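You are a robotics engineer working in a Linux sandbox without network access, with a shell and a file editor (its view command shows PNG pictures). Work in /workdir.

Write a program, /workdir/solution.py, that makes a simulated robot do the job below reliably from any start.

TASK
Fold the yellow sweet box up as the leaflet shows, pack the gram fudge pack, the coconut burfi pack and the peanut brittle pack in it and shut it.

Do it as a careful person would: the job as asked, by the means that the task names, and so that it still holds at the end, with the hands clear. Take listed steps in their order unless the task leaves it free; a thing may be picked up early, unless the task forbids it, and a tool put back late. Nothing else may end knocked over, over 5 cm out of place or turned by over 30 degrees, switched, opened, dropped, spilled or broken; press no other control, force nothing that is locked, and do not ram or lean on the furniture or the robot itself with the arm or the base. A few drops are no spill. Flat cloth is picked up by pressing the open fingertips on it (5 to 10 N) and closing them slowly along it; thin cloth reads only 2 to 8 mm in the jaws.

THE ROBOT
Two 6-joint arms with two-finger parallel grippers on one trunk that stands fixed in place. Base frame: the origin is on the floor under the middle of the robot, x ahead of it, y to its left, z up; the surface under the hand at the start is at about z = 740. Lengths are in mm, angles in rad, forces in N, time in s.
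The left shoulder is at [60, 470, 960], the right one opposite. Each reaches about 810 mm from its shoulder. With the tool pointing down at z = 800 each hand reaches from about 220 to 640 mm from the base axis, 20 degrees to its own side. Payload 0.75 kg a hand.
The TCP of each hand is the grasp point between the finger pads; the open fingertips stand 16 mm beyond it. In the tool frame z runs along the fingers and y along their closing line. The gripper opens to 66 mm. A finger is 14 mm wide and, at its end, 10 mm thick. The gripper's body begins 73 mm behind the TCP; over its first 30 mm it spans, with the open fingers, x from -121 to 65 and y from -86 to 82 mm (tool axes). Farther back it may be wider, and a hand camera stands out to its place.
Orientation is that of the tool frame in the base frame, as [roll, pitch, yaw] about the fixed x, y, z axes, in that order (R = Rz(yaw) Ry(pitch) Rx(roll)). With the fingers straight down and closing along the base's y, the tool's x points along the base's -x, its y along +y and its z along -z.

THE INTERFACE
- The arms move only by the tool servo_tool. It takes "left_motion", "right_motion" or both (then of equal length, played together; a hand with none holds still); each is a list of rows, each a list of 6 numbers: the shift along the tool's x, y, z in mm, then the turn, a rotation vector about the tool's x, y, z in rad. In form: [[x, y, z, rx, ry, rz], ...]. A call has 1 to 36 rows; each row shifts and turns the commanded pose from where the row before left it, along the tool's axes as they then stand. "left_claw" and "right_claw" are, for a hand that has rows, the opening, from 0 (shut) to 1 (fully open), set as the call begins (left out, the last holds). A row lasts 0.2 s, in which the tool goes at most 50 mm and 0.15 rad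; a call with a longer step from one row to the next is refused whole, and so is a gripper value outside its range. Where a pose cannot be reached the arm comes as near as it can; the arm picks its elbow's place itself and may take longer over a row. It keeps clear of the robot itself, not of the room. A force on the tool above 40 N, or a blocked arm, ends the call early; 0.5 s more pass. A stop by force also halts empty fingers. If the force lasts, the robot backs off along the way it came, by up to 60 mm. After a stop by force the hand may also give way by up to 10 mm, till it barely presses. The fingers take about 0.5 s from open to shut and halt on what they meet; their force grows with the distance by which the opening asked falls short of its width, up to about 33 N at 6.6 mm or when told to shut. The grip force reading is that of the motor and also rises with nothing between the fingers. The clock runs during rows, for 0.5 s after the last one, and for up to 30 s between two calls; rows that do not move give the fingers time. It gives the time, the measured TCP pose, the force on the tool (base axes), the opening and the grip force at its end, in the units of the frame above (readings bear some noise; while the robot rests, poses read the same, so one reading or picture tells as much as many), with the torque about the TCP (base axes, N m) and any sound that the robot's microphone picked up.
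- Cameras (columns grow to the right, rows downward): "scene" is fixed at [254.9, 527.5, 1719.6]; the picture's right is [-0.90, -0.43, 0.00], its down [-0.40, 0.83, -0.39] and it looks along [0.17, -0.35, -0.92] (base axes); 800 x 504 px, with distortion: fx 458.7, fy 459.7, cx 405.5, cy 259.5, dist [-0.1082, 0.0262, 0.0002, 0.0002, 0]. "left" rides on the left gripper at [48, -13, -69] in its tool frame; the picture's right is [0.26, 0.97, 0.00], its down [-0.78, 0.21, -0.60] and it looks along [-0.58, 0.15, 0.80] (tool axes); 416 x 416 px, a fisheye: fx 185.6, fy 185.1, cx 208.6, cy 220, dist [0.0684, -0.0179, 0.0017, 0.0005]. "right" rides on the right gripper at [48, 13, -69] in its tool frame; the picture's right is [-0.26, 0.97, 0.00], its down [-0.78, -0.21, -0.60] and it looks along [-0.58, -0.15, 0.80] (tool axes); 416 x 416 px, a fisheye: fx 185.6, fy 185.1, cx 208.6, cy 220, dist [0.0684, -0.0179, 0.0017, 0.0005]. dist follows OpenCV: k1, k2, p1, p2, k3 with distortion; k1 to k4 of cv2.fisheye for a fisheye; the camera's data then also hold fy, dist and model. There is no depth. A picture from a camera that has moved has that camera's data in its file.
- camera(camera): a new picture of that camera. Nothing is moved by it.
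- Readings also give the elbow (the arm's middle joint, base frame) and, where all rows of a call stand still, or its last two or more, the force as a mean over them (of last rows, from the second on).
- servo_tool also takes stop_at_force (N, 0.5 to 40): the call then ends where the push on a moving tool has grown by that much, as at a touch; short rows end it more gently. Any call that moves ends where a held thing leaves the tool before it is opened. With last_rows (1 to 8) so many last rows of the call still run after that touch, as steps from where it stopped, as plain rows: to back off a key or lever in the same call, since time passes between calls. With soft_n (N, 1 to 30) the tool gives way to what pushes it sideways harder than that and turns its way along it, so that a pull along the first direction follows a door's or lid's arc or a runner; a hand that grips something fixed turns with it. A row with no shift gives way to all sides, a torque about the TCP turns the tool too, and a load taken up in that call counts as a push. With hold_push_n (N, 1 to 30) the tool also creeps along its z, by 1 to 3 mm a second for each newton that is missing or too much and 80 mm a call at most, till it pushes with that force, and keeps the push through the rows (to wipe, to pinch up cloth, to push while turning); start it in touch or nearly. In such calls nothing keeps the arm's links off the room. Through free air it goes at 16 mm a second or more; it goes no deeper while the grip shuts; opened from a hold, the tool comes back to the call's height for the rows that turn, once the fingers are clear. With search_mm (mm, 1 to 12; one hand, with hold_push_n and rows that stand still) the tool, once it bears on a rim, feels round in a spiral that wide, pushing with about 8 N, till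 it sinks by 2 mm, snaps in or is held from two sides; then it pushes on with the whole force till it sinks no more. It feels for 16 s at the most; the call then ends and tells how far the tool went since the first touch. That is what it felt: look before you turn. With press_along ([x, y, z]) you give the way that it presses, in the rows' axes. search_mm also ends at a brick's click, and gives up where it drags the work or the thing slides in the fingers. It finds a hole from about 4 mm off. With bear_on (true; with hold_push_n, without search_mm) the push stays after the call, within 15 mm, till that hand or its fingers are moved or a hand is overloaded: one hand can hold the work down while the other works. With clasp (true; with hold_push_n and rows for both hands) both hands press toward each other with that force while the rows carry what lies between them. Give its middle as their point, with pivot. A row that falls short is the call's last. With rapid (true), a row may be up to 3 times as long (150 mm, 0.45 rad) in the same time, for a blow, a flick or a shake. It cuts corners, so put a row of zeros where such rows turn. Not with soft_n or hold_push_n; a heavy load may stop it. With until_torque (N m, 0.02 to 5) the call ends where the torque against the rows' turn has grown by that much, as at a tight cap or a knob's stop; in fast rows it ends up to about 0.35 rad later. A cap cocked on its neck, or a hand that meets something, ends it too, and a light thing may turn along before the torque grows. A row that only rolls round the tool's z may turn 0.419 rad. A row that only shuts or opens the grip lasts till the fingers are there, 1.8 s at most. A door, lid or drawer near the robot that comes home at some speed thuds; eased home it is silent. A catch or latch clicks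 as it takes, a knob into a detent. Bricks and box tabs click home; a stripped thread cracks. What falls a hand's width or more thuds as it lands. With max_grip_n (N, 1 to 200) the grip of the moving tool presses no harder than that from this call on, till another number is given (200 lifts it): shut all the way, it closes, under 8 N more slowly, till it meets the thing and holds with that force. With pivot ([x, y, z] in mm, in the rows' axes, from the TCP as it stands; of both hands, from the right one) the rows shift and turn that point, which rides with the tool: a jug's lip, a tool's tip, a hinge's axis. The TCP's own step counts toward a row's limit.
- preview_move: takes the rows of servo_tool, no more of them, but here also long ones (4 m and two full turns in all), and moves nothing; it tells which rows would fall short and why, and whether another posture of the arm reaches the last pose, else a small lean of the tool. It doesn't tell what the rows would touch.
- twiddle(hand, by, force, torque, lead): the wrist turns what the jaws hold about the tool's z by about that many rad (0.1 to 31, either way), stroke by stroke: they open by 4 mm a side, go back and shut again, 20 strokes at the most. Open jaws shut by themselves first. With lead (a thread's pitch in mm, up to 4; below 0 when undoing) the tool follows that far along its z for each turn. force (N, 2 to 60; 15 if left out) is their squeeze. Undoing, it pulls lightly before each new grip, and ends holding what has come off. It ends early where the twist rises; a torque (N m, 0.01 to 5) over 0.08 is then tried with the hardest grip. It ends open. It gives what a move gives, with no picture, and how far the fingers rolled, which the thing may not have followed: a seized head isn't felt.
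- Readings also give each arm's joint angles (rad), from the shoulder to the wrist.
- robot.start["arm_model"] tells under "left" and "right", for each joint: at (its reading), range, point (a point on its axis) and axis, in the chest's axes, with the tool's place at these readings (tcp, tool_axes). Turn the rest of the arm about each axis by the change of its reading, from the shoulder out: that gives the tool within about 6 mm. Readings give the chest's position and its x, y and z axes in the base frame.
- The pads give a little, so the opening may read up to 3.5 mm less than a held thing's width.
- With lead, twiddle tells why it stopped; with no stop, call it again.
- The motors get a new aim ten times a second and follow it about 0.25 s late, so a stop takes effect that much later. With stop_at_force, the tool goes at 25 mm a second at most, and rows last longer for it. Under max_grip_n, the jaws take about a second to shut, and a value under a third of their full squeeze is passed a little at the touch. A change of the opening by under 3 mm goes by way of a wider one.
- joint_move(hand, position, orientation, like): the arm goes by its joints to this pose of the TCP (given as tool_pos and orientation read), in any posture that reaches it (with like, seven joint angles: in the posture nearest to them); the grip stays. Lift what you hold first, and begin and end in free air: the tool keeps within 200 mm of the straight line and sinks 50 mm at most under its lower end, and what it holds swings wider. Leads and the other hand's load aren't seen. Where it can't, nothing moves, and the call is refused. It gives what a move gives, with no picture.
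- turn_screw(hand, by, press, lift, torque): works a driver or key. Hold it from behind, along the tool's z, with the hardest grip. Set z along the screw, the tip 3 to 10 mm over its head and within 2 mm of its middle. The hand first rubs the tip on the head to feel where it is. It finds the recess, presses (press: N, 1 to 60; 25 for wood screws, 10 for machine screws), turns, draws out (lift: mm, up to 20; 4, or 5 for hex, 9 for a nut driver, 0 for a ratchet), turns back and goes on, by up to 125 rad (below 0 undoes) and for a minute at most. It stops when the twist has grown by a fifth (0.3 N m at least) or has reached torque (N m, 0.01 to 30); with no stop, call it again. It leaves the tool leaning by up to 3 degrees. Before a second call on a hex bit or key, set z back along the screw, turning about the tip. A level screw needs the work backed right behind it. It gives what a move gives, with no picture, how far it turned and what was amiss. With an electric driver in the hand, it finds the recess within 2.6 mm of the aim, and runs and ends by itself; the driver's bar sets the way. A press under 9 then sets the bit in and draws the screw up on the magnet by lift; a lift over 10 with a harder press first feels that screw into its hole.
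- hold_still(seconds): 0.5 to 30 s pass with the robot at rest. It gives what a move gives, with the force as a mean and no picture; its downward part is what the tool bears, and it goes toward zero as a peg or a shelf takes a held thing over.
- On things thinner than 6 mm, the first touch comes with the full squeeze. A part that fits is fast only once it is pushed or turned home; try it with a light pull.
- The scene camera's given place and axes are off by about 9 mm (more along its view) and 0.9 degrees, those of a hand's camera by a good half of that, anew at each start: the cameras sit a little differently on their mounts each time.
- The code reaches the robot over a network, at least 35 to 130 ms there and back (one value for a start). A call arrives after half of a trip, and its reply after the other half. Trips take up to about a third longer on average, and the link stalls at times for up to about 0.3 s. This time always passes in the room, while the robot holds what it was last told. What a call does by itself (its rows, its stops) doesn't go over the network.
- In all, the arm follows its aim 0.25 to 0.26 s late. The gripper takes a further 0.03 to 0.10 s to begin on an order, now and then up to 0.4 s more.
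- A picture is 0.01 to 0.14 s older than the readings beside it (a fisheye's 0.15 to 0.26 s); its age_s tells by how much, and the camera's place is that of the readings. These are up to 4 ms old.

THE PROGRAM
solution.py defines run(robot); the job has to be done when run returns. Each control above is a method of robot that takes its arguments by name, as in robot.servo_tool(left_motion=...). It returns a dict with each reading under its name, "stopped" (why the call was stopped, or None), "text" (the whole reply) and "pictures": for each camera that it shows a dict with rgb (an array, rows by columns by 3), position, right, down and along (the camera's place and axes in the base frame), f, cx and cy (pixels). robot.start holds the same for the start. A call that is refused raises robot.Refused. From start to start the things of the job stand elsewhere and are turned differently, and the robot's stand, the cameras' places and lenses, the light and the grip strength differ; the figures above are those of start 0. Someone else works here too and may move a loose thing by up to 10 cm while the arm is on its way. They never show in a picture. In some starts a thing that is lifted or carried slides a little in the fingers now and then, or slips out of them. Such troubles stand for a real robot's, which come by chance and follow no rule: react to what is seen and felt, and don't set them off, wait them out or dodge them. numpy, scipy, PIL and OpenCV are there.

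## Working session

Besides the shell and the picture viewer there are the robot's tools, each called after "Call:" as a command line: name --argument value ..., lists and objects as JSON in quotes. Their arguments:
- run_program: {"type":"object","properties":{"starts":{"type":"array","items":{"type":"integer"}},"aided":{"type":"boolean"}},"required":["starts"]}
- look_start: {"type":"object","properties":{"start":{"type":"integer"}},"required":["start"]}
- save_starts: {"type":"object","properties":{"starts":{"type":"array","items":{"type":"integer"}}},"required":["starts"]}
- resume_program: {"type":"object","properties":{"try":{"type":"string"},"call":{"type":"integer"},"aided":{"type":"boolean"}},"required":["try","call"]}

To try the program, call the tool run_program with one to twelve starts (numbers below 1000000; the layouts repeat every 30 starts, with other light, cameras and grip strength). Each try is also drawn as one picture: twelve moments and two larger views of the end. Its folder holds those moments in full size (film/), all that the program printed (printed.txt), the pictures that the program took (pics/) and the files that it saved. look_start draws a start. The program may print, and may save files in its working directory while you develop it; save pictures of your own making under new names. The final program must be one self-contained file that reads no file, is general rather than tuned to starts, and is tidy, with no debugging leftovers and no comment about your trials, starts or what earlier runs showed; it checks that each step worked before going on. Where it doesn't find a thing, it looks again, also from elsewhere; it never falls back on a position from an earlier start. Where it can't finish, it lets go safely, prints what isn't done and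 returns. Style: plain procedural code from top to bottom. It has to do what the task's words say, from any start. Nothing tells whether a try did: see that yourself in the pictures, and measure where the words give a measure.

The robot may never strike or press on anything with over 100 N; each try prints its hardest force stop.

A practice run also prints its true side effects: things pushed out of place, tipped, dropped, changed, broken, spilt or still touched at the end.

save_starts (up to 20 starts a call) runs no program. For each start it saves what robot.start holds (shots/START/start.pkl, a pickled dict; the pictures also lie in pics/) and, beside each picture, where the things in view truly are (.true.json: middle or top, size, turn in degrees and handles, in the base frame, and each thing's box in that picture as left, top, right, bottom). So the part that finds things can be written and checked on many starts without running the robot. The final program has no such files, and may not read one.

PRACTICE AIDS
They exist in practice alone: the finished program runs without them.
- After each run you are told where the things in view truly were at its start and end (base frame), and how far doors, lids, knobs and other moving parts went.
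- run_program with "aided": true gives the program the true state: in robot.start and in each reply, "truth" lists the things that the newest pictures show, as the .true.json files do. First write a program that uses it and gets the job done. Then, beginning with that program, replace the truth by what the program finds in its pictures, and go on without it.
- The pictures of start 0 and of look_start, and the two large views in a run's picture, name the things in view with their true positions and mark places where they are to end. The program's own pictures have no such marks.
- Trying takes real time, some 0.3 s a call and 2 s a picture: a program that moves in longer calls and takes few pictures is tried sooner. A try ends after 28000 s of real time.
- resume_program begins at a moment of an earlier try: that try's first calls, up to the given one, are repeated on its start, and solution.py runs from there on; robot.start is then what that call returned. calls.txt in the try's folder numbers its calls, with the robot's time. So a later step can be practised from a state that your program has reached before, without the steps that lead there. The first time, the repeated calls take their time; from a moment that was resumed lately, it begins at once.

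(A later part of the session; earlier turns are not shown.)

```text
truly, at the start (base frame, mm): yellow sweet box middle [308.0, 333.0, 741.0], turned -87.0 degrees; gram fudge pack middle [476.0, -79.0, 753.0], turned 107.0 degrees; yellow sweet box inside top [312.0, 334.0, 742.0], turned -87.0 degrees; coconut burfi pack middle [404.0, -99.0, 753.0], turned 102.0 degrees; peanut brittle pack middle [331.0, -119.0, 753.0], turned 106.0 degrees; small steel tray middle [404.0, -99.0, 744.0], turned 105.0 degrees; yellow sweet box back wall middle [406.0, 339.0, 741.0], turned to -0.0 degrees (shut 90.0, open 0.0); yellow sweet box front wall middle [211.0, 328.0, 741.0], turned to 0.0 degrees (shut 90.0, open 0.0); yellow sweet box right inner wall middle [319.0, 123.0, 741.0], turned to 0.0 degrees (shut 90.0, open 0.0); yellow sweet box left outer wall middle [301.0, 467.0, 741.0], turned to 0.0 degrees (shut 90.0, open 0.0); yellow sweet box left back ear middle [397.0, 460.0, 741.0], turned to 0.0 degrees (shut 90.0, open 0.0); yellow sweet box right outer wall middle [315.0, 200.0, 741.0], turned to 0.0 degrees (shut 90.0, open 0.0); yellow sweet box right back ear middle [410.0, 217.0, 741.0], turned to 0.0 degrees (shut 90.0, open 0.0); yellow sweet box left front ear middle [206.0, 450.0, 741.0], turned to -0.0 degrees (shut 90.0, open 0.0); yellow sweet box left wall top middle [299.0, 506.0, 741.0], turned to 0.0 degrees (shut 90.0, open 0.0); yellow sweet box right wall top middle [317.0, 161.0, 741.0], turned to 0.0 degrees (shut 90.0, open 0.0)
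truly, at the end (base frame, mm): orange t-shirt middle [339.0, 762.0, 778.0]; small steel tray middle [403.0, -99.0, 744.0], turned 105.0 degrees; yellow sweet box left wall top middle [380.0, 440.0, 813.0], turned to 95.0 degrees (shut 90.0, open 0.0); yellow sweet box left front ear middle [346.0, 427.0, 778.0], turned to 89.5 degrees (shut 90.0, open 0.0); yellow sweet box left outer wall middle [379.0, 443.0, 778.0], turned to 89.7 degrees (shut 90.0, open 0.0); yellow sweet box left lid wing middle [384.0, 432.0, 784.0], turned to 93.0 degrees (shut 90.0, open 0.0); blue plastic basin middle [445.0, 757.0, 765.0], turned -90.0 degrees; yellow sweet box lid middle [414.0, 352.0, 812.0], turned to 91.0 degrees (shut 90.0, open 0.0); checked towel middle [543.0, 765.0, 769.0]; yellow sweet box front wall middle [354.0, 329.0, 777.0], turned to 85.1 degrees (shut 90.0, open 0.0); yellow sweet box tuck flap middle [359.0, 331.0, 776.0], turned to 88.5 degrees (shut 90.0, open 0.0); yellow sweet box back wall middle [471.0, 373.0, 778.0], turned to 91.1 degrees (shut 90.0, open 0.0)
truly, parts that move: yellow sweet box back wall turns from 90 (shut) to 0 (open) degrees: -0 at the start, -0 to 135.1 on the way, 91.1 at the end; yellow sweet box front wall turns from 90 (shut) to 0 (open) degrees: 0 at the start, 0 to 144.6 on the way, 85.1 at the end; yellow sweet box right inner wall turns from 90 (shut) to 0 (open) degrees: 0 at the start, 0 to 109.2 on the way, 85.9 at the end; yellow sweet box left outer wall turns from 90 (shut) to 0 (open) degrees: 0 at the start, -0.9 to 90.9 on the way, 89.7 at the end; yellow sweet box left back ear turns from 90 (shut) to 0 (open) degrees: 0 at the start, -67.6 to 151.3 on the way, 89.6 at the end; yellow sweet box right outer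 wall turns from 90 (shut) to 0 (open) degrees: 0 at the start, -3.7 to 90.7 on the way, 89.6 at the end; yellow sweet box right back ear turns from 90 (shut) to 0 (open) degrees: 0 at the start, -67.6 to 150.3 on the way, 89.6 at the end; yellow sweet box left front ear turns from 90 (shut) to 0 (open) degrees: -0 at the start, -13.3 to 151 on the way, 89.5 at the end

start 53: the program ran to its end; ended at 1986 s after 1010 calls; force stops 0; side effects: none; picture: runs/070_start53/film.png
truly, at the start (base frame, mm): yellow sweet box middle [380.0, 285.0, 741.0], turned -69.0 degrees; gram fudge pack middle [552.0, -61.0, 753.0], turned -152.0 degrees; yellow sweet box inside top [384.0, 286.0, 742.0], turned -69.0 degrees; coconut burfi pack middle [586.0, -128.0, 753.0], turned -157.0 degrees; peanut brittle pack middle [619.0, -195.0, 753.0], turned -153.0 degrees; yellow sweet box right outer wall middle [428.0, 160.0, 741.0], turned to 0.0 degrees (shut 90.0, open 0.0); yellow sweet box front wall middle [290.0, 250.0, 741.0], turned to 0.0 degrees (shut 90.0, open 0.0); yellow sweet box back wall middle [471.0, 320.0, 741.0], turned to -0.0 degrees (shut 90.0, open 0.0); yellow sweet box right front ear middle [334.0, 137.0, 741.0], turned to -0.0 degrees (shut 90.0, open 0.0); yellow sweet box right back ear middle [514.0, 206.0, 741.0], turned to 0.0 degrees (shut 90.0, open 0.0); yellow sweet box right wall top middle [442.0, 124.0, 741.0], turned to 0.0 degrees (shut 90.0, open 0.0); yellow sweet box left outer wall middle [332.0, 410.0, 741.0], turned to 0.0 degrees (shut 90.0, open 0.0); yellow sweet box right inner wall middle [456.0, 88.0, 741.0], turned to 0.0 degrees (shut 90.0, open 0.0); yellow sweet box left front ear middle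 [247.0, 364.0, 741.0], turned to -0.0 degrees (shut 90.0, open 0.0); yellow sweet box left back ear middle [426.0, 433.0, 741.0], turned to 0.0 degrees (shut 90.0, open 0.0); yellow sweet box lid middle [561.0, 354.0, 741.0], turned to -0.0 degrees (shut 90.0, open 0.0)
truly, at the end (base frame, mm): orange t-shirt middle [389.0, 712.0, 778.0]; yellow sweet box left wall top middle [382.0, 437.0, 813.0], turned to 95.1 degrees (shut 90.0, open 0.0); yellow sweet box left outer wall middle [381.0, 439.0, 778.0], turned to 89.7 degrees (shut 90.0, open 0.0); yellow sweet box left inner wall middle [383.0, 434.0, 778.0], turned to 84.4 degrees (shut 90.0, open 0.0); yellow sweet box left lid wing middle [386.0, 428.0, 784.0], turned to 95.5 degrees (shut 90.0, open 0.0); blue plastic basin middle [495.0, 707.0, 765.0], turned -90.0 degrees; small steel tray middle [586.0, -128.0, 744.0], turned -154.0 degrees; yellow sweet box lid middle [423.0, 352.0, 812.0], turned to 91.0 degrees (shut 90.0, open 0.0); yellow sweet box tuck flap middle [369.0, 326.0, 776.0], turned to 88.5 degrees (shut 90.0, open 0.0); yellow sweet box front wall middle [365.0, 324.0, 777.0], turned to 85.1 degrees (shut 90.0, open 0.0); yellow sweet box back wall middle [477.0, 378.0, 778.0], turned to 91.1 degrees (shut 90.0, open 0.0); checked towel middle [593.0, 715.0, 769.0]
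truly, parts that move: yellow sweet box right outer wall turns from 90 (shut) to 0 (open) degrees: 0 at the start, -0.9 to 90.7 on the way, 89.7 at the end; yellow sweet box front wall turns from 90 (shut) to 0 (open) degrees: 0 at the start, 0 to 145.3 on the way, 85.1 at the end; yellow sweet box back wall turns from 90 (shut) to 0 (open) degrees: -0 at the start, -0 to 92.1 on the way, 91.1 at the end; yellow sweet box right front ear turns from 90 (shut) to 0 (open) degrees: -0 at the start, -14.7 to 166.8 on the way, 89.6 at the end; yellow sweet box right back ear turns from 90 (shut) to 0 (open) degrees: 0 at the start, -72.5 to 158.8 on the way, 89.7 at the end; yellow sweet box right wall top turns from 90 (shut) to 0 (open) degrees: 0 at the start, -0.8 to 98.5 on the way, 93.7 at the end; yellow sweet box left outer wall turns from 90 (shut) to 0 (open) degrees: 0 at the start, -0.1 to 92.1 on the way, 89.7 at the end; yellow sweet box right inner wall turns from 90 (shut) to 0 (open) degrees: 0 at the start, 0 to 109.2 on the way, 85.7 at the end

start 54: the program ran to its end; ended at 1885 s after 972 calls; force stops 3, the hardest at 48 N; side effects: none; picture: runs/070_start54/film.png
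truly, at the start (base frame, mm): yellow sweet box middle [342.0, 386.0, 741.0], turned -81.0 degrees; gram fudge pack middle [450.0, 11.0, 753.0], turned 173.0 degrees; yellow sweet box inside top [346.0, 386.0, 742.0], turned -81.0 degrees; coconut burfi pack middle [437.0, -63.0, 753.0], turned 168.0 degrees; peanut brittle pack middle [425.0, -137.0, 753.0], turned 172.0 degrees; yellow sweet box back wall middle [438.0, 401.0, 741.0], turned to -0.0 degrees (shut 90.0, open 0.0); small steel tray middle [437.0, -63.0, 744.0], turned 171.0 degrees; yellow sweet box right back ear middle [455.0, 280.0, 741.0], turned to 0.0 degrees (shut 90.0, open 0.0); yellow sweet box lid middle [533.0, 415.0, 741.0], turned to -0.0 degrees (shut 90.0, open 0.0); yellow sweet box right inner wall middle [374.0, 177.0, 741.0], turned to 0.0 degrees (shut 90.0, open 0.0); yellow sweet box right outer wall middle [362.0, 254.0, 741.0], turned to 0.0 degrees (shut 90.0, open 0.0); yellow sweet box right lid wing middle [551.0, 302.0, 741.0], turned to 0.0 degrees (shut 90.0, open 0.0); yellow sweet box left back ear middle [418.0, 521.0, 741.0], turned to 0.0 degrees (shut 90.0, open 0.0); yellow sweet box right wall top middle [368.0, 215.0, 741.0], turned to 0.0 degrees (shut 90.0, open 0.0); yellow sweet box left lid wing middle [516.0, 529.0, 741.0], turned to 0.0 degrees (shut 90.0, open 0.0); yellow sweet box left outer wall middle [321.0, 518.0, 741.0], turned to -0.0 degrees (shut 90.0, open 0.0)
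truly, at the end (base frame, mm): yellow sweet box left wall top middle [363.0, 525.0, 813.0], turned to 95.4 degrees (shut 90.0, open 0.0); yellow sweet box left outer wall middle [361.0, 527.0, 778.0], turned to 89.7 degrees (shut 90.0, open 0.0); yellow sweet box left lid wing middle [368.0, 517.0, 784.0], turned to 93.8 degrees (shut 90.0, open 0.0); yellow sweet box left inner wall middle [364.0, 522.0, 777.0], turned to 84.0 degrees (shut 90.0, open 0.0); orange t-shirt middle [289.0, 812.0, 778.0]; small steel tray middle [437.0, -63.0, 744.0], turned 171.0 degrees; yellow sweet box lid middle [411.0, 444.0, 812.0], turned to 91.0 degrees (shut 90.0, open 0.0); blue plastic basin middle [395.0, 807.0, 765.0], turned -90.0 degrees; yellow sweet box front wall middle [357.0, 411.0, 777.0], turned to 87.4 degrees (shut 90.0, open 0.0); yellow sweet box tuck flap middle [360.0, 413.0, 776.0], turned to 88.6 degrees (shut 90.0, open 0.0); yellow sweet box back wall middle [463.0, 475.0, 778.0], turned to 91.1 degrees (shut 90.0, open 0.0); checked towel middle [493.0, 815.0, 769.0]; yellow sweet box right wall top middle [460.0, 363.0, 814.0], turned to 92.5 degrees (shut 90.0, open 0.0); yellow sweet box right lid wing middle [457.0, 369.0, 784.0], turned to 89.2 degrees (shut 90.0, open 0.0); yellow sweet box right inner wall middle [458.0, 365.0, 778.0], turned to 86.9 degrees (shut 90.0, open 0.0); yellow sweet box right outer wall middle [461.0, 360.0, 778.0], turned to 89.6 degrees (shut 90.0, open 0.0)
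truly, parts that move: yellow sweet box back wall turns from 90 (shut) to 0 (open) degrees: -0 at the start, -0 to 91.1 on the way, 91.1 at the end; yellow sweet box right back ear turns from 90 (shut) to 0 (open) degrees: 0 at the start, -73.5 to 146.1 on the way, 89.6 at the end; yellow sweet box lid turns from 90 (shut) to 0 (open) degrees: -0 at the start, -38.5 to 91 on the way, 91 at the end; yellow sweet box right inner wall turns from 90 (shut) to 0 (open) degrees: 0 at the start, 0 to 109.6 on the way, 86.9 at the end; yellow sweet box right outer wall turns from 90 (shut) to 0 (open) degrees: 0 at the start, -0.6 to 90.5 on the way, 89.6 at the end; yellow sweet box right lid wing turns from 90 (shut) to 0 (open) degrees: 0 at the start, 0 to 148.7 on the way, 89.2 at the end; yellow sweet box left back ear turns from 90 (shut) to 0 (open) degrees: 0 at the start, -73.5 to 158.6 on the way, 89.6 at the end; yellow sweet box right wall top turns from 90 (shut) to 0 (open) degrees: 0 at the start, -0.7 to 99 on the way, 92.5 at the end

start 36: the program ran to its end; ended at 1040 s after 587 calls; force stops 1, the hardest at 40 N; side effects: none; picture: runs/070_start36/film.png
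truly, at the start (base frame, mm): yellow sweet box middle [422.0, 254.0, 741.0], turned -50.0 degrees; gram fudge pack middle [482.0, -92.0, 753.0], turned -95.0 degrees; yellow sweet box inside top [425.0, 257.0, 742.0], turned -50.0 degrees; coconut burfi pack middle [557.0, -101.0, 753.0], turned -100.0 degrees; peanut brittle pack middle [631.0, -110.0, 753.0], turned -96.0 degrees; yellow sweet box front wall middle [347.0, 192.0, 741.0], turned to 0.0 degrees (shut 90.0, open 0.0); yellow sweet box right front ear middle [426.0, 99.0, 741.0], turned to -0.0 degrees (shut 90.0, open 0.0); yellow sweet box left front ear middle [270.0, 286.0, 741.0], turned to -0.0 degrees (shut 90.0, open 0.0); yellow sweet box left outer wall middle [336.0, 357.0, 741.0], turned to -0.0 degrees (shut 90.0, open 0.0); small steel tray middle [557.0, -101.0, 744.0], turned -97.0 degrees; yellow sweet box right outer wall middle [508.0, 152.0, 741.0], turned to 0.0 degrees (shut 90.0, open 0.0); yellow sweet box back wall middle [497.0, 317.0, 741.0], turned to -0.0 degrees (shut 90.0, open 0.0); yellow sweet box left wall top middle [311.0, 386.0, 741.0], turned to 0.0 degrees (shut 90.0, open 0.0); yellow sweet box left back ear middle [418.0, 409.0, 741.0], turned to 0.0 degrees (shut 90.0, open 0.0); yellow sweet box right wall top middle [533.0, 122.0, 741.0], turned to 0.0 degrees (shut 90.0, open 0.0); yellow sweet box right inner wall middle [557.0, 92.0, 741.0], turned to 0.0 degrees (shut 90.0, open 0.0)
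truly, at the end (base frame, mm): yellow sweet box middle [454.0, 240.0, 741.0], turned -91.0 degrees; gram fudge pack middle [482.0, -92.0, 753.0], turned -95.0 degrees; yellow sweet box inside top [458.0, 240.0, 742.0], turned -91.0 degrees; coconut burfi pack middle [557.0, -101.0, 753.0], turned -100.0 degrees; peanut brittle pack middle [631.0, -110.0, 753.0], turned -96.0 degrees; orange t-shirt middle [389.0, 712.0, 778.0]; blue plastic basin middle [495.0, 707.0, 765.0], turned -90.0 degrees; small steel tray middle [557.0, -101.0, 744.0], turned -97.0 degrees; yellow sweet box right inner wall middle [451.0, 29.0, 741.0], turned to 0.1 degrees (shut 90.0, open 0.0); yellow sweet box left inner wall middle [456.0, 451.0, 742.0], turned to 0.4 degrees (shut 90.0, open 0.0); yellow sweet box right wall top middle [452.0, 67.0, 741.0], turned to -0.1 degrees (shut 90.0, open 0.0); yellow sweet box left wall top middle [456.0, 413.0, 741.0], turned to 0.5 degrees (shut 90.0, open 0.0); yellow sweet box right front ear middle [381.0, 119.0, 775.0], turned to -0.6 degrees (shut 90.0, open 0.0); yellow sweet box left front ear middle [411.0, 336.0, 782.0], turned to 86.6 degrees (shut 90.0, open 0.0); yellow sweet box right lid wing middle [532.0, 124.0, 873.0], turned to 0.4 degrees (shut 90.0, open 0.0); yellow sweet box left outer wall middle [455.0, 374.0, 741.0], turned to 0.0 degrees (shut 90.0, open 0.0)
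truly, parts that move: yellow sweet box front wall turns from 90 (shut) to 0 (open) degrees: 0 at the start, 0 to 145.2 on the way, 74.6 at the end; yellow sweet box right front ear turns from 90 (shut) to 0 (open) degrees: -0 at the start, -14.6 to 1.4 on the way, -0.6 at the end; yellow sweet box left front ear turns from 90 (shut) to 0 (open) degrees: -0 at the start, -14.6 to 146 on the way, 86.6 at the end; yellow sweet box left outer wall turns from 90 (shut) to 0 (open) degrees: -0 at the start, -0.5 to 0.1 on the way, 0 at the end; yellow sweet box right outer wall turns from 90 (shut) to 0 (open) degrees: 0 at the start, -0.1 to 2 on the way, 0 at the end; yellow sweet box back wall turns from 90 (shut) to 0 (open) degrees: -0 at the start, -0.1 to 89.4 on the way, 82.7 at the end; yellow sweet box left wall top turns from 90 (shut) to 0 (open) degrees: 0 at the start, -0.1 to 0.6 on the way, 0.5 at the end; yellow sweet box left back ear turns from 90 (shut) to 0 (open) degrees: 0 at the start, -67.7 to 153.1 on the way, 90.8 at the end
Not done: folding the box, packing it, shutting it, because a side could not be lifted.

start 55: the program ran to its end; ended at 1823 s after 963 calls; force stops 0; side effects: none; picture: runs/070_start55/film.png
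truly, at the start (base frame, mm): yellow sweet box middle [369.0, 338.0, 741.0], turned -116.0 degrees; gram fudge pack middle [553.0, -5.0, 753.0], turned 93.0 degrees; yellow sweet box inside top [373.0, 336.0, 742.0], turned -116.0 degrees; coconut burfi pack middle [478.0, -7.0, 753.0], turned 88.0 degrees; peanut brittle pack middle [403.0, -8.0, 753.0], turned 92.0 degrees; yellow sweet box left outer wall middle [427.0, 458.0, 741.0], turned to 0.0 degrees (shut 90.0, open 0.0); yellow sweet box left front ear middle [336.0, 489.0, 741.0], turned to -0.0 degrees (shut 90.0, open 0.0); yellow sweet box front wall middle [282.0, 380.0, 741.0], turned to 0.0 degrees (shut 90.0, open 0.0); yellow sweet box left wall top middle [444.0, 493.0, 741.0], turned to 0.0 degrees (shut 90.0, open 0.0); yellow sweet box left back ear middle [508.0, 406.0, 741.0], turned to 0.0 degrees (shut 90.0, open 0.0); yellow sweet box back wall middle [457.0, 295.0, 741.0], turned to -0.0 degrees (shut 90.0, open 0.0); yellow sweet box left inner wall middle [461.0, 528.0, 741.0], turned to 0.0 degrees (shut 90.0, open 0.0); yellow sweet box right outer wall middle [311.0, 217.0, 741.0], turned to 0.0 degrees (shut 90.0, open 0.0); yellow sweet box right front ear middle [230.0, 270.0, 741.0], turned to -0.0 degrees (shut 90.0, open 0.0); yellow sweet box right back ear middle [403.0, 186.0, 741.0], turned to 0.0 degrees (shut 90.0, open 0.0); yellow sweet box left lid wing middle [594.0, 356.0, 741.0], turned to 0.0 degrees (shut 90.0, open 0.0)
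truly, at the end (base frame, mm): orange t-shirt middle [338.0, 812.0, 778.0]; yellow sweet box left wall top middle [394.0, 453.0, 813.0], turned to 95.3 degrees (shut 90.0, open 0.0); yellow sweet box left outer wall middle [392.0, 455.0, 778.0], turned to 89.7 degrees (shut 90.0, open 0.0); yellow sweet box left lid wing middle [397.0, 445.0, 784.0], turned to 91.8 degrees (shut 90.0, open 0.0); yellow sweet box left inner wall middle [395.0, 449.0, 778.0], turned to 84.1 degrees (shut 90.0, open 0.0); blue plastic basin middle [445.0, 807.0, 765.0], turned -90.0 degrees; small steel tray middle [484.0, 12.0, 744.0], turned 98.0 degrees; yellow sweet box lid middle [430.0, 366.0, 812.0], turned to 91.0 degrees (shut 90.0, open 0.0); yellow sweet box front wall middle [371.0, 341.0, 777.0], turned to 85.5 degrees (shut 90.0, open 0.0); yellow sweet box tuck flap middle [376.0, 342.0, 776.0], turned to 88.5 degrees (shut 90.0, open 0.0); checked towel middle [543.0, 815.0, 769.0]; yellow sweet box back wall middle [486.0, 389.0, 778.0], turned to 91.1 degrees (shut 90.0, open 0.0); yellow sweet box right wall top middle [467.0, 279.0, 814.0], turned to 93.5 degrees (shut 90.0, open 0.0)
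truly, parts that move: yellow sweet box left outer wall turns from 90 (shut) to 0 (open) degrees: 0 at the start, 0 to 90.5 on the way, 89.7 at the end; yellow sweet box left front ear turns from 90 (shut) to 0 (open) degrees: -0 at the start, -21.4 to 159.8 on the way, 89.5 at the end; yellow sweet box front wall turns from 90 (shut) to 0 (open) degrees: 0 at the start, 0 to 147.5 on the way, 85.5 at the end; yellow sweet box left wall top turns from 90 (shut) to 0 (open) degrees: 0 at the start, -0.2 to 98.9 on the way, 95.3 at the end; yellow sweet box left back ear turns from 90 (shut) to 0 (open) degrees: 0 at the start, -63.6 to 154.6 on the way, 89.6 at the end; yellow sweet box back wall turns from 90 (shut) to 0 (open) degrees: -0 at the start, -0 to 91.1 on the way, 91.1 at the end; yellow sweet box left inner wall turns from 90 (shut) to 0 (open) degrees: 0 at the start, 0 to 109.3 on the way, 84.1 at the end; yellow sweet box right outer wall turns from 90 (shut) to 0 (open) degrees: 0 at the start, -0.6 to 90.5 on the way, 89.6 at the end

start 40: the program ran to its end; ended at 1760 s after 903 calls; force stops 4, the hardest at 56 N; side effects: none; picture: runs/070_start40/film.png
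truly, at the start (base frame, mm): yellow sweet box middle [264.0, 292.0, 741.0], turned -77.0 degrees; gram fudge pack middle [501.0, 97.0, 753.0], turned 174.0 degrees; yellow sweet box inside top [268.0, 293.0, 742.0], turned -77.0 degrees; coconut burfi pack middle [490.0, 23.0, 753.0], turned 169.0 degrees; peanut brittle pack middle [479.0, -51.0, 753.0], turned 173.0 degrees; yellow sweet box left back ear middle [330.0, 432.0, 741.0], turned to 0.0 degrees (shut 90.0, open 0.0); yellow sweet box back wall middle [359.0, 314.0, 741.0], turned to -0.0 degrees (shut 90.0, open 0.0); yellow sweet box left outer wall middle [234.0, 422.0, 741.0], turned to 0.0 degrees (shut 90.0, open 0.0); yellow sweet box left lid wing middle [428.0, 447.0, 741.0], turned to 0.0 degrees (shut 90.0, open 0.0); yellow sweet box left wall top middle [225.0, 460.0, 741.0], turned to 0.0 degrees (shut 90.0, open 0.0); yellow sweet box lid middle [453.0, 335.0, 741.0], turned to -0.0 degrees (shut 90.0, open 0.0); yellow sweet box left inner wall middle [217.0, 498.0, 741.0], turned to 0.0 degrees (shut 90.0, open 0.0); yellow sweet box left front ear middle [143.0, 389.0, 741.0], turned to -0.0 degrees (shut 90.0, open 0.0); yellow sweet box front wall middle [169.0, 270.0, 741.0], turned to 0.0 degrees (shut 90.0, open 0.0); yellow sweet box right back ear middle [385.0, 195.0, 741.0], turned to 0.0 degrees (shut 90.0, open 0.0); yellow sweet box right outer wall middle [294.0, 162.0, 741.0], turned to 0.0 degrees (shut 90.0, open 0.0)
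truly, at the end (base frame, mm): yellow sweet box middle [361.0, 478.0, 741.0], turned -67.0 degrees; gram fudge pack middle [345.0, 531.0, 751.0], turned -156.0 degrees; yellow sweet box inside top [364.0, 480.0, 742.0], turned -67.0 degrees; coconut burfi pack middle [364.0, 480.0, 751.0], turned 22.0 degrees; peanut brittle pack middle [479.0, -51.0, 753.0], turned 173.0 degrees; yellow sweet box left lid wing middle [361.0, 574.0, 876.0], turned to 89.5 degrees (shut 90.0, open 0.0); yellow sweet box left wall top middle [323.0, 565.0, 813.0], turned to 95.5 degrees (shut 90.0, open 0.0); yellow sweet box left front ear middle [290.0, 551.0, 778.0], turned to 89.5 degrees (shut 90.0, open 0.0); yellow sweet box tuck flap middle [425.0, 506.0, 966.0], turned to 0.1 degrees (shut 90.0, open 0.0); yellow sweet box left outer wall middle [322.0, 568.0, 778.0], turned to 89.6 degrees (shut 90.0, open 0.0); yellow sweet box left inner wall middle [325.0, 562.0, 777.0], turned to 83.9 degrees (shut 90.0, open 0.0); yellow sweet box left back ear middle [355.0, 578.0, 776.0], turned to 89.6 degrees (shut 90.0, open 0.0); yellow sweet box lid middle [421.0, 504.0, 874.0], turned to -2.6 degrees (shut 90.0, open 0.0); yellow sweet box front wall middle [302.0, 453.0, 777.0], turned to 85.5 degrees (shut 90.0, open 0.0); yellow sweet box back wall middle [417.0, 503.0, 778.0], turned to 89.4 degrees (shut 90.0, open 0.0); orange t-shirt middle [289.0, 862.0, 778.0]
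truly, parts that move: yellow sweet box left back ear turns from 90 (shut) to 0 (open) degrees: 0 at the start, -60.4 to 154.6 on the way, 89.6 at the end; yellow sweet box back wall turns from 90 (shut) to 0 (open) degrees: -0 at the start, -0 to 96.7 on the way, 89.4 at the end; yellow sweet box left outer wall turns from 90 (shut) to 0 (open) degrees: 0 at the start, -0.4 to 90.7 on the way, 89.6 at the end; yellow sweet box left lid wing turns from 90 (shut) to 0 (open) degrees: 0 at the start, -42.5 to 152.3 on the way, 89.5 at the end; yellow sweet box left wall top turns from 90 (shut) to 0 (open) degrees: 0 at the start, -0.3 to 99.1 on the way, 95.5 at the end; yellow sweet box lid turns from 90 (shut) to 0 (open) degrees: -0 at the start, -40.8 to 11.6 on the way, -2.6 at the end; yellow sweet box left inner wall turns from 90 (shut) to 0 (open) degrees: 0 at the start, 0 to 109.2 on the way, 83.9 at the end; yellow sweet box left front ear turns from 90 (shut) to 0 (open) degrees: -0 at the start, -19.9 to 149.4 on the way, 89.5 at the end
Not done: packing it, shutting it, because the left arm cannot reach where it is needed.

start 46: the program ran to its end; ended at 1819 s after 910 calls; force stops 0; side effects: none; picture: runs/070_start46/film.png
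truly, at the start (base frame, mm): yellow sweet box middle [414.0, 272.0, 741.0], turned -85.0 degrees; gram fudge pack middle [582.0, -118.0, 753.0], turned 118.0 degrees; yellow sweet box inside top [418.0, 272.0, 742.0], turned -85.0 degrees; coconut burfi pack middle [514.0, -151.0, 753.0], turned 113.0 degrees; peanut brittle pack middle [447.0, -184.0, 753.0], turned 117.0 degrees; yellow sweet box right front ear middle [330.0, 142.0, 741.0], turned to -0.0 degrees (shut 90.0, open 0.0); yellow sweet box right outer wall middle [426.0, 139.0, 741.0], turned to 0.0 degrees (shut 90.0, open 0.0); yellow sweet box front wall middle [317.0, 263.0, 741.0], turned to 0.0 degrees (shut 90.0, open 0.0); yellow sweet box right wall top middle [430.0, 100.0, 741.0], turned to 0.0 degrees (shut 90.0, open 0.0); yellow sweet box right inner wall middle [433.0, 62.0, 741.0], turned to 0.0 degrees (shut 90.0, open 0.0); yellow sweet box right back ear middle [521.0, 160.0, 741.0], turned to 0.0 degrees (shut 90.0, open 0.0); yellow sweet box back wall middle [511.0, 281.0, 741.0], turned to 0.0 degrees (shut 90.0, open 0.0); small steel tray middle [514.0, -151.0, 744.0], turned 116.0 degrees; yellow sweet box left front ear middle [307.0, 384.0, 741.0], turned to -0.0 degrees (shut 90.0, open 0.0); yellow sweet box left outer wall middle [402.0, 405.0, 741.0], turned to 0.0 degrees (shut 90.0, open 0.0); yellow sweet box left back ear middle [499.0, 402.0, 741.0], turned to 0.0 degrees (shut 90.0, open 0.0)
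truly, at the end (base frame, mm): yellow sweet box middle [426.0, 355.0, 741.0], turned -68.0 degrees; yellow sweet box left wall top middle [390.0, 442.0, 813.0], turned to 95.1 degrees (shut 90.0, open 0.0); orange t-shirt middle [438.0, 762.0, 778.0]; small steel tray middle [514.0, -151.0, 744.0], turned 116.0 degrees; yellow sweet box left outer wall middle [389.0, 445.0, 778.0], turned to 89.7 degrees (shut 90.0, open 0.0); yellow sweet box left lid wing middle [394.0, 436.0, 784.0], turned to 90.2 degrees (shut 90.0, open 0.0); yellow sweet box left inner wall middle [392.0, 439.0, 778.0], turned to 84.3 degrees (shut 90.0, open 0.0); yellow sweet box lid middle [427.0, 355.0, 812.0], turned to 91.7 degrees (shut 90.0, open 0.0); yellow sweet box front wall middle [367.0, 330.0, 777.0], turned to 85.1 degrees (shut 90.0, open 0.0); yellow sweet box tuck flap middle [372.0, 333.0, 776.0], turned to 87.8 degrees (shut 90.0, open 0.0); blue plastic basin middle [545.0, 757.0, 765.0], turned -90.0 degrees; yellow sweet box back wall middle [483.0, 378.0, 778.0], turned to 90.4 degrees (shut 90.0, open 0.0)
truly, parts that move: yellow sweet box right front ear turns from 90 (shut) to 0 (open) degrees: -0 at the start, -17.9 to 164.2 on the way, 89.5 at the end; yellow sweet box right outer wall turns from 90 (shut) to 0 (open) degrees: 0 at the start, -3.8 to 90.5 on the way, 89.6 at the end; yellow sweet box front wall turns from 90 (shut) to 0 (open) degrees: 0 at the start, -0.1 to 146.2 on the way, 85.1 at the end; yellow sweet box right wall top turns from 90 (shut) to 0 (open) degrees: 0 at the start, -0.7 to 98.2 on the way, 93.6 at the end; yellow sweet box right inner wall turns from 90 (shut) to 0 (open) degrees: 0 at the start, 0 to 109.4 on the way, 85.8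 at the end; yellow sweet box right back ear turns from 90 (shut) to 0 (open) degrees: 0 at the start, -59 to 149.5 on the way, 89.5 at the end; yellow sweet box back wall turns from 90 (shut) to 0 (open) degrees: 0 at the start, 0 to 90.5 on the way, 90.4 at the end; yellow sweet box left front ear turns from 90 (shut) to 0 (open) degrees: -0 at the start, -17.9 to 159.4 on the way, 89.5 at the end

start 2: the program ran to its end; ended at 2196 s after 1177 calls; force stops 2, the hardest at 40 N; side effects: none; picture: runs/070_start2/film.png
truly, at the start (base frame, mm): yellow sweet box middle [386.0, 340.0, 741.0], turned -61.0 degrees; gram fudge pack middle [434.0, -62.0, 753.0], turned 165.0 degrees; yellow sweet box inside top [389.0, 342.0, 742.0], turned -61.0 degrees; coconut burfi pack middle [412.0, -134.0, 753.0], turned 160.0 degrees; peanut brittle pack middle [389.0, -206.0, 753.0], turned 164.0 degrees; yellow sweet box back wall middle [471.0, 388.0, 741.0], turned to -0.0 degrees (shut 90.0, open 0.0); yellow sweet box right back ear middle [529.0, 281.0, 741.0], turned to 0.0 degrees (shut 90.0, open 0.0); yellow sweet box lid middle [554.0, 435.0, 741.0], turned to -0.0 degrees (shut 90.0, open 0.0); yellow sweet box right outer wall middle [451.0, 224.0, 741.0], turned to 0.0 degrees (shut 90.0, open 0.0); yellow sweet box left back ear middle [409.0, 493.0, 741.0], turned to 0.0 degrees (shut 90.0, open 0.0); yellow sweet box right lid wing middle [611.0, 335.0, 741.0], turned to 0.0 degrees (shut 90.0, open 0.0); yellow sweet box left lid wing middle [498.0, 535.0, 741.0], turned to 0.0 degrees (shut 90.0, open 0.0); yellow sweet box left outer wall middle [320.0, 456.0, 741.0], turned to -0.0 degrees (shut 90.0, open 0.0);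 yellow sweet box right wall top middle [470.0, 190.0, 741.0], turned to 0.0 degrees (shut 90.0, open 0.0); yellow sweet box front wall middle [301.0, 292.0, 741.0], turned to 0.0 degrees (shut 90.0, open 0.0); small steel tray middle [412.0, -134.0, 744.0], turned 163.0 degrees
truly, at the end (base frame, mm): orange t-shirt middle [339.0, 762.0, 778.0]; small steel tray middle [412.0, -134.0, 744.0], turned 163.0 degrees; yellow sweet box left wall top middle [395.0, 440.0, 814.0], turned to 94.1 degrees (shut 90.0, open 0.0); yellow sweet box left outer wall middle [393.0, 443.0, 778.0], turned to 89.7 degrees (shut 90.0, open 0.0); yellow sweet box left lid wing middle [398.0, 434.0, 784.0], turned to 90.6 degrees (shut 90.0, open 0.0); yellow sweet box left inner wall middle [396.0, 437.0, 778.0], turned to 85.3 degrees (shut 90.0, open 0.0); blue plastic basin middle [445.0, 757.0, 765.0], turned -90.0 degrees; yellow sweet box lid middle [437.0, 356.0, 812.0], turned to 91.0 degrees (shut 90.0, open 0.0); checked towel middle [543.0, 765.0, 769.0]; yellow sweet box front wall middle [380.0, 327.0, 777.0], turned to 84.9 degrees (shut 90.0, open 0.0); yellow sweet box tuck flap middle [384.0, 329.0, 776.0], turned to 88.5 degrees (shut 90.0, open 0.0); yellow sweet box back wall middle [491.0, 383.0, 778.0], turned to 91.1 degrees (shut 90.0, open 0.0)
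truly, parts that move: yellow sweet box back wall turns from 90 (shut) to 0 (open) degrees: -0 at the start, -0.1 to 91.1 on the way, 91.1 at the end; yellow sweet box right back ear turns from 90 (shut) to 0 (open) degrees: 0 at the start, -63.5 to 148.5 on the way, 89.5 at the end; yellow sweet box lid turns from 90 (shut) to 0 (open) degrees: -0 at the start, -35 to 91 on the way, 91 at the end; yellow sweet box right outer wall turns from 90 (shut) to 0 (open) degrees: 0 at the start, -16.8 to 90.6 on the way, 89.6 at the end; yellow sweet box left back ear turns from 90 (shut) to 0 (open) degrees: 0 at the start, -63.5 to 153.2 on the way, 89.6 at the end; yellow sweet box right lid wing turns from 90 (shut) to 0 (open) degrees: 0 at the start, 0 to 160.3 on the way, 95.5 at the end; yellow sweet box left lid wing turns from 90 (shut) to 0 (open) degrees: 0 at the start, -42.3 to 153.6 on the way, 90.6 at the end; yellow sweet box left outer wall turns from 90 (shut) to 0 (open) degrees: -0 at the start, -1 to 90.4 on the way, 89.7 at the end

start 5: the program ran to its end; ended at 1409 s after 701 calls; force stops 0; side effects: none; picture: runs/070_start5/film.png
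truly, at the start (base frame, mm): yellow sweet box middle [298.0, 354.0, 741.0], turned -86.0 degrees; gram fudge pack middle [520.0, -9.0, 753.0], turned 126.0 degrees; yellow sweet box inside top [302.0, 354.0, 742.0], turned -86.0 degrees; coconut burfi pack middle [458.0, -51.0, 753.0], turned 121.0 degrees; peanut brittle pack middle [395.0, -92.0, 753.0], turned 125.0 degrees; small steel tray middle [458.0, -51.0, 744.0], turned 124.0 degrees; yellow sweet box right inner wall middle [312.0, 143.0, 741.0], turned to 0.0 degrees (shut 90.0, open 0.0); yellow sweet box left back ear middle [385.0, 482.0, 741.0], turned to 0.0 degrees (shut 90.0, open 0.0); yellow sweet box right wall top middle [309.0, 182.0, 741.0], turned to 0.0 degrees (shut 90.0, open 0.0); yellow sweet box back wall middle [395.0, 360.0, 741.0], turned to -0.0 degrees (shut 90.0, open 0.0); yellow sweet box left outer wall middle [289.0, 487.0, 741.0], turned to -0.0 degrees (shut 90.0, open 0.0); yellow sweet box left lid wing middle [484.0, 481.0, 741.0], turned to 0.0 degrees (shut 90.0, open 0.0); yellow sweet box left wall top middle [286.0, 526.0, 741.0], turned to 0.0 degrees (shut 90.0, open 0.0); yellow sweet box lid middle [491.0, 367.0, 741.0], turned to -0.0 degrees (shut 90.0, open 0.0); yellow sweet box right outer wall middle [307.0, 221.0, 741.0], turned to 0.0 degrees (shut 90.0, open 0.0); yellow sweet box left inner wall middle [284.0, 564.0, 741.0], turned to 0.0 degrees (shut 90.0, open 0.0)
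truly, at the end (base frame, mm): yellow sweet box middle [364.0, 200.0, 741.0], turned 64.0 degrees; gram fudge pack middle [520.0, -11.0, 753.0], turned 125.0 degrees; yellow sweet box inside top [361.0, 202.0, 742.0], turned 64.0 degrees; coconut burfi pack middle [457.0, -52.0, 753.0], turned 120.0 degrees; peanut brittle pack middle [395.0, -94.0, 753.0], turned 124.0 degrees; orange t-shirt middle [289.0, 812.0, 778.0]; small steel tray middle [457.0, -53.0, 744.0], turned 123.0 degrees; blue plastic basin middle [395.0, 807.0, 765.0], turned -90.0 degrees; yellow sweet box right lid wing middle [358.0, 331.0, 874.0], turned to 0.1 degrees (shut 90.0, open 0.0); yellow sweet box left lid wing middle [292.0, 139.0, 875.0], turned to 90.4 degrees (shut 90.0, open 0.0); yellow sweet box left wall top middle [322.0, 116.0, 813.0], turned to 95.4 degrees (shut 90.0, open 0.0); yellow sweet box left front ear middle [355.0, 99.0, 778.0], turned to 89.5 degrees (shut 90.0, open 0.0); checked towel middle [493.0, 815.0, 769.0]; yellow sweet box left outer wall middle [321.0, 113.0, 778.0], turned to 89.7 degrees (shut 90.0, open 0.0); yellow sweet box left inner wall middle [324.0, 119.0, 777.0], turned to 84.0 degrees (shut 90.0, open 0.0); yellow sweet box right inner wall middle [441.0, 354.0, 792.0], turned to 82.1 degrees (shut 90.0, open 0.0)
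truly, parts that move: yellow sweet box right inner wall turns from 90 (shut) to 0 (open) degrees: 0 at the start, 0 to 139.7 on the way, 82.1 at the end; yellow sweet box left back ear turns from 90 (shut) to 0 (open) degrees: 0 at the start, -76.3 to 153.5 on the way, 89.6 at the end; yellow sweet box right wall top turns from 90 (shut) to 0 (open) degrees: 0 at the start, -1.4 to 13.3 on the way, 0.2 at the end; yellow sweet box back wall turns from 90 (shut) to 0 (open) degrees: -0 at the start, -0 to 89.7 on the way, 89.7 at the end; yellow sweet box left outer wall turns from 90 (shut) to 0 (open) degrees: -0 at the start, -0.3 to 90.4 on the way, 89.7 at the end; yellow sweet box left lid wing turns from 90 (shut) to 0 (open) degrees: 0 at the start, -42.1 to 154.6 on the way, 90.4 at the end; yellow sweet box left wall top turns from 90 (shut) to 0 (open) degrees: 0 at the start, -0.2 to 99.2 on the way, 95.4 at the end; yellow sweet box lid turns from 90 (shut) to 0 (open) degrees: -0 at the start, -40.1 to 11.4 on the way, -2.2 at the end
Not done: folding the box, packing it, shutting it, because a side could not be raised.
```

```bash
cd /workdir; ls; wc -l src/*.py; ls runs | tail -15
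```

```text
b
dev
lastlog
pics
runs
shots
sl
solution.py
src
start0
tmp
tr
  359 src/a_arm.py
  257 src/b_cam.py
  137 src/c_survey.py
   60 src/d_box.py
  315 src/e_track.py
  404 src/f_fold.py
  194 src/g_pack.py
  275 src/h_job.py
 2001 total
069_start5
069_start7
069_start9
070_start2
070_start29
070_start36
070_start40
070_start41
070_start45
070_start46
070_start5
070_start53
070_start54
070_start55
070_start58
```

```bash
cd /workdir; ./sl 070_start36 170 | tail -60
```

```text
(422 [STOP85] sl sl sl sl h lift_wing lift_wing lift_wing of_back sl sl sl h lift_front of_front fi fi LF LF LF LF LF END c587 t1040 f=75 b=83 lfe=87 lbe=91 lw=-3 rbe=-37
```

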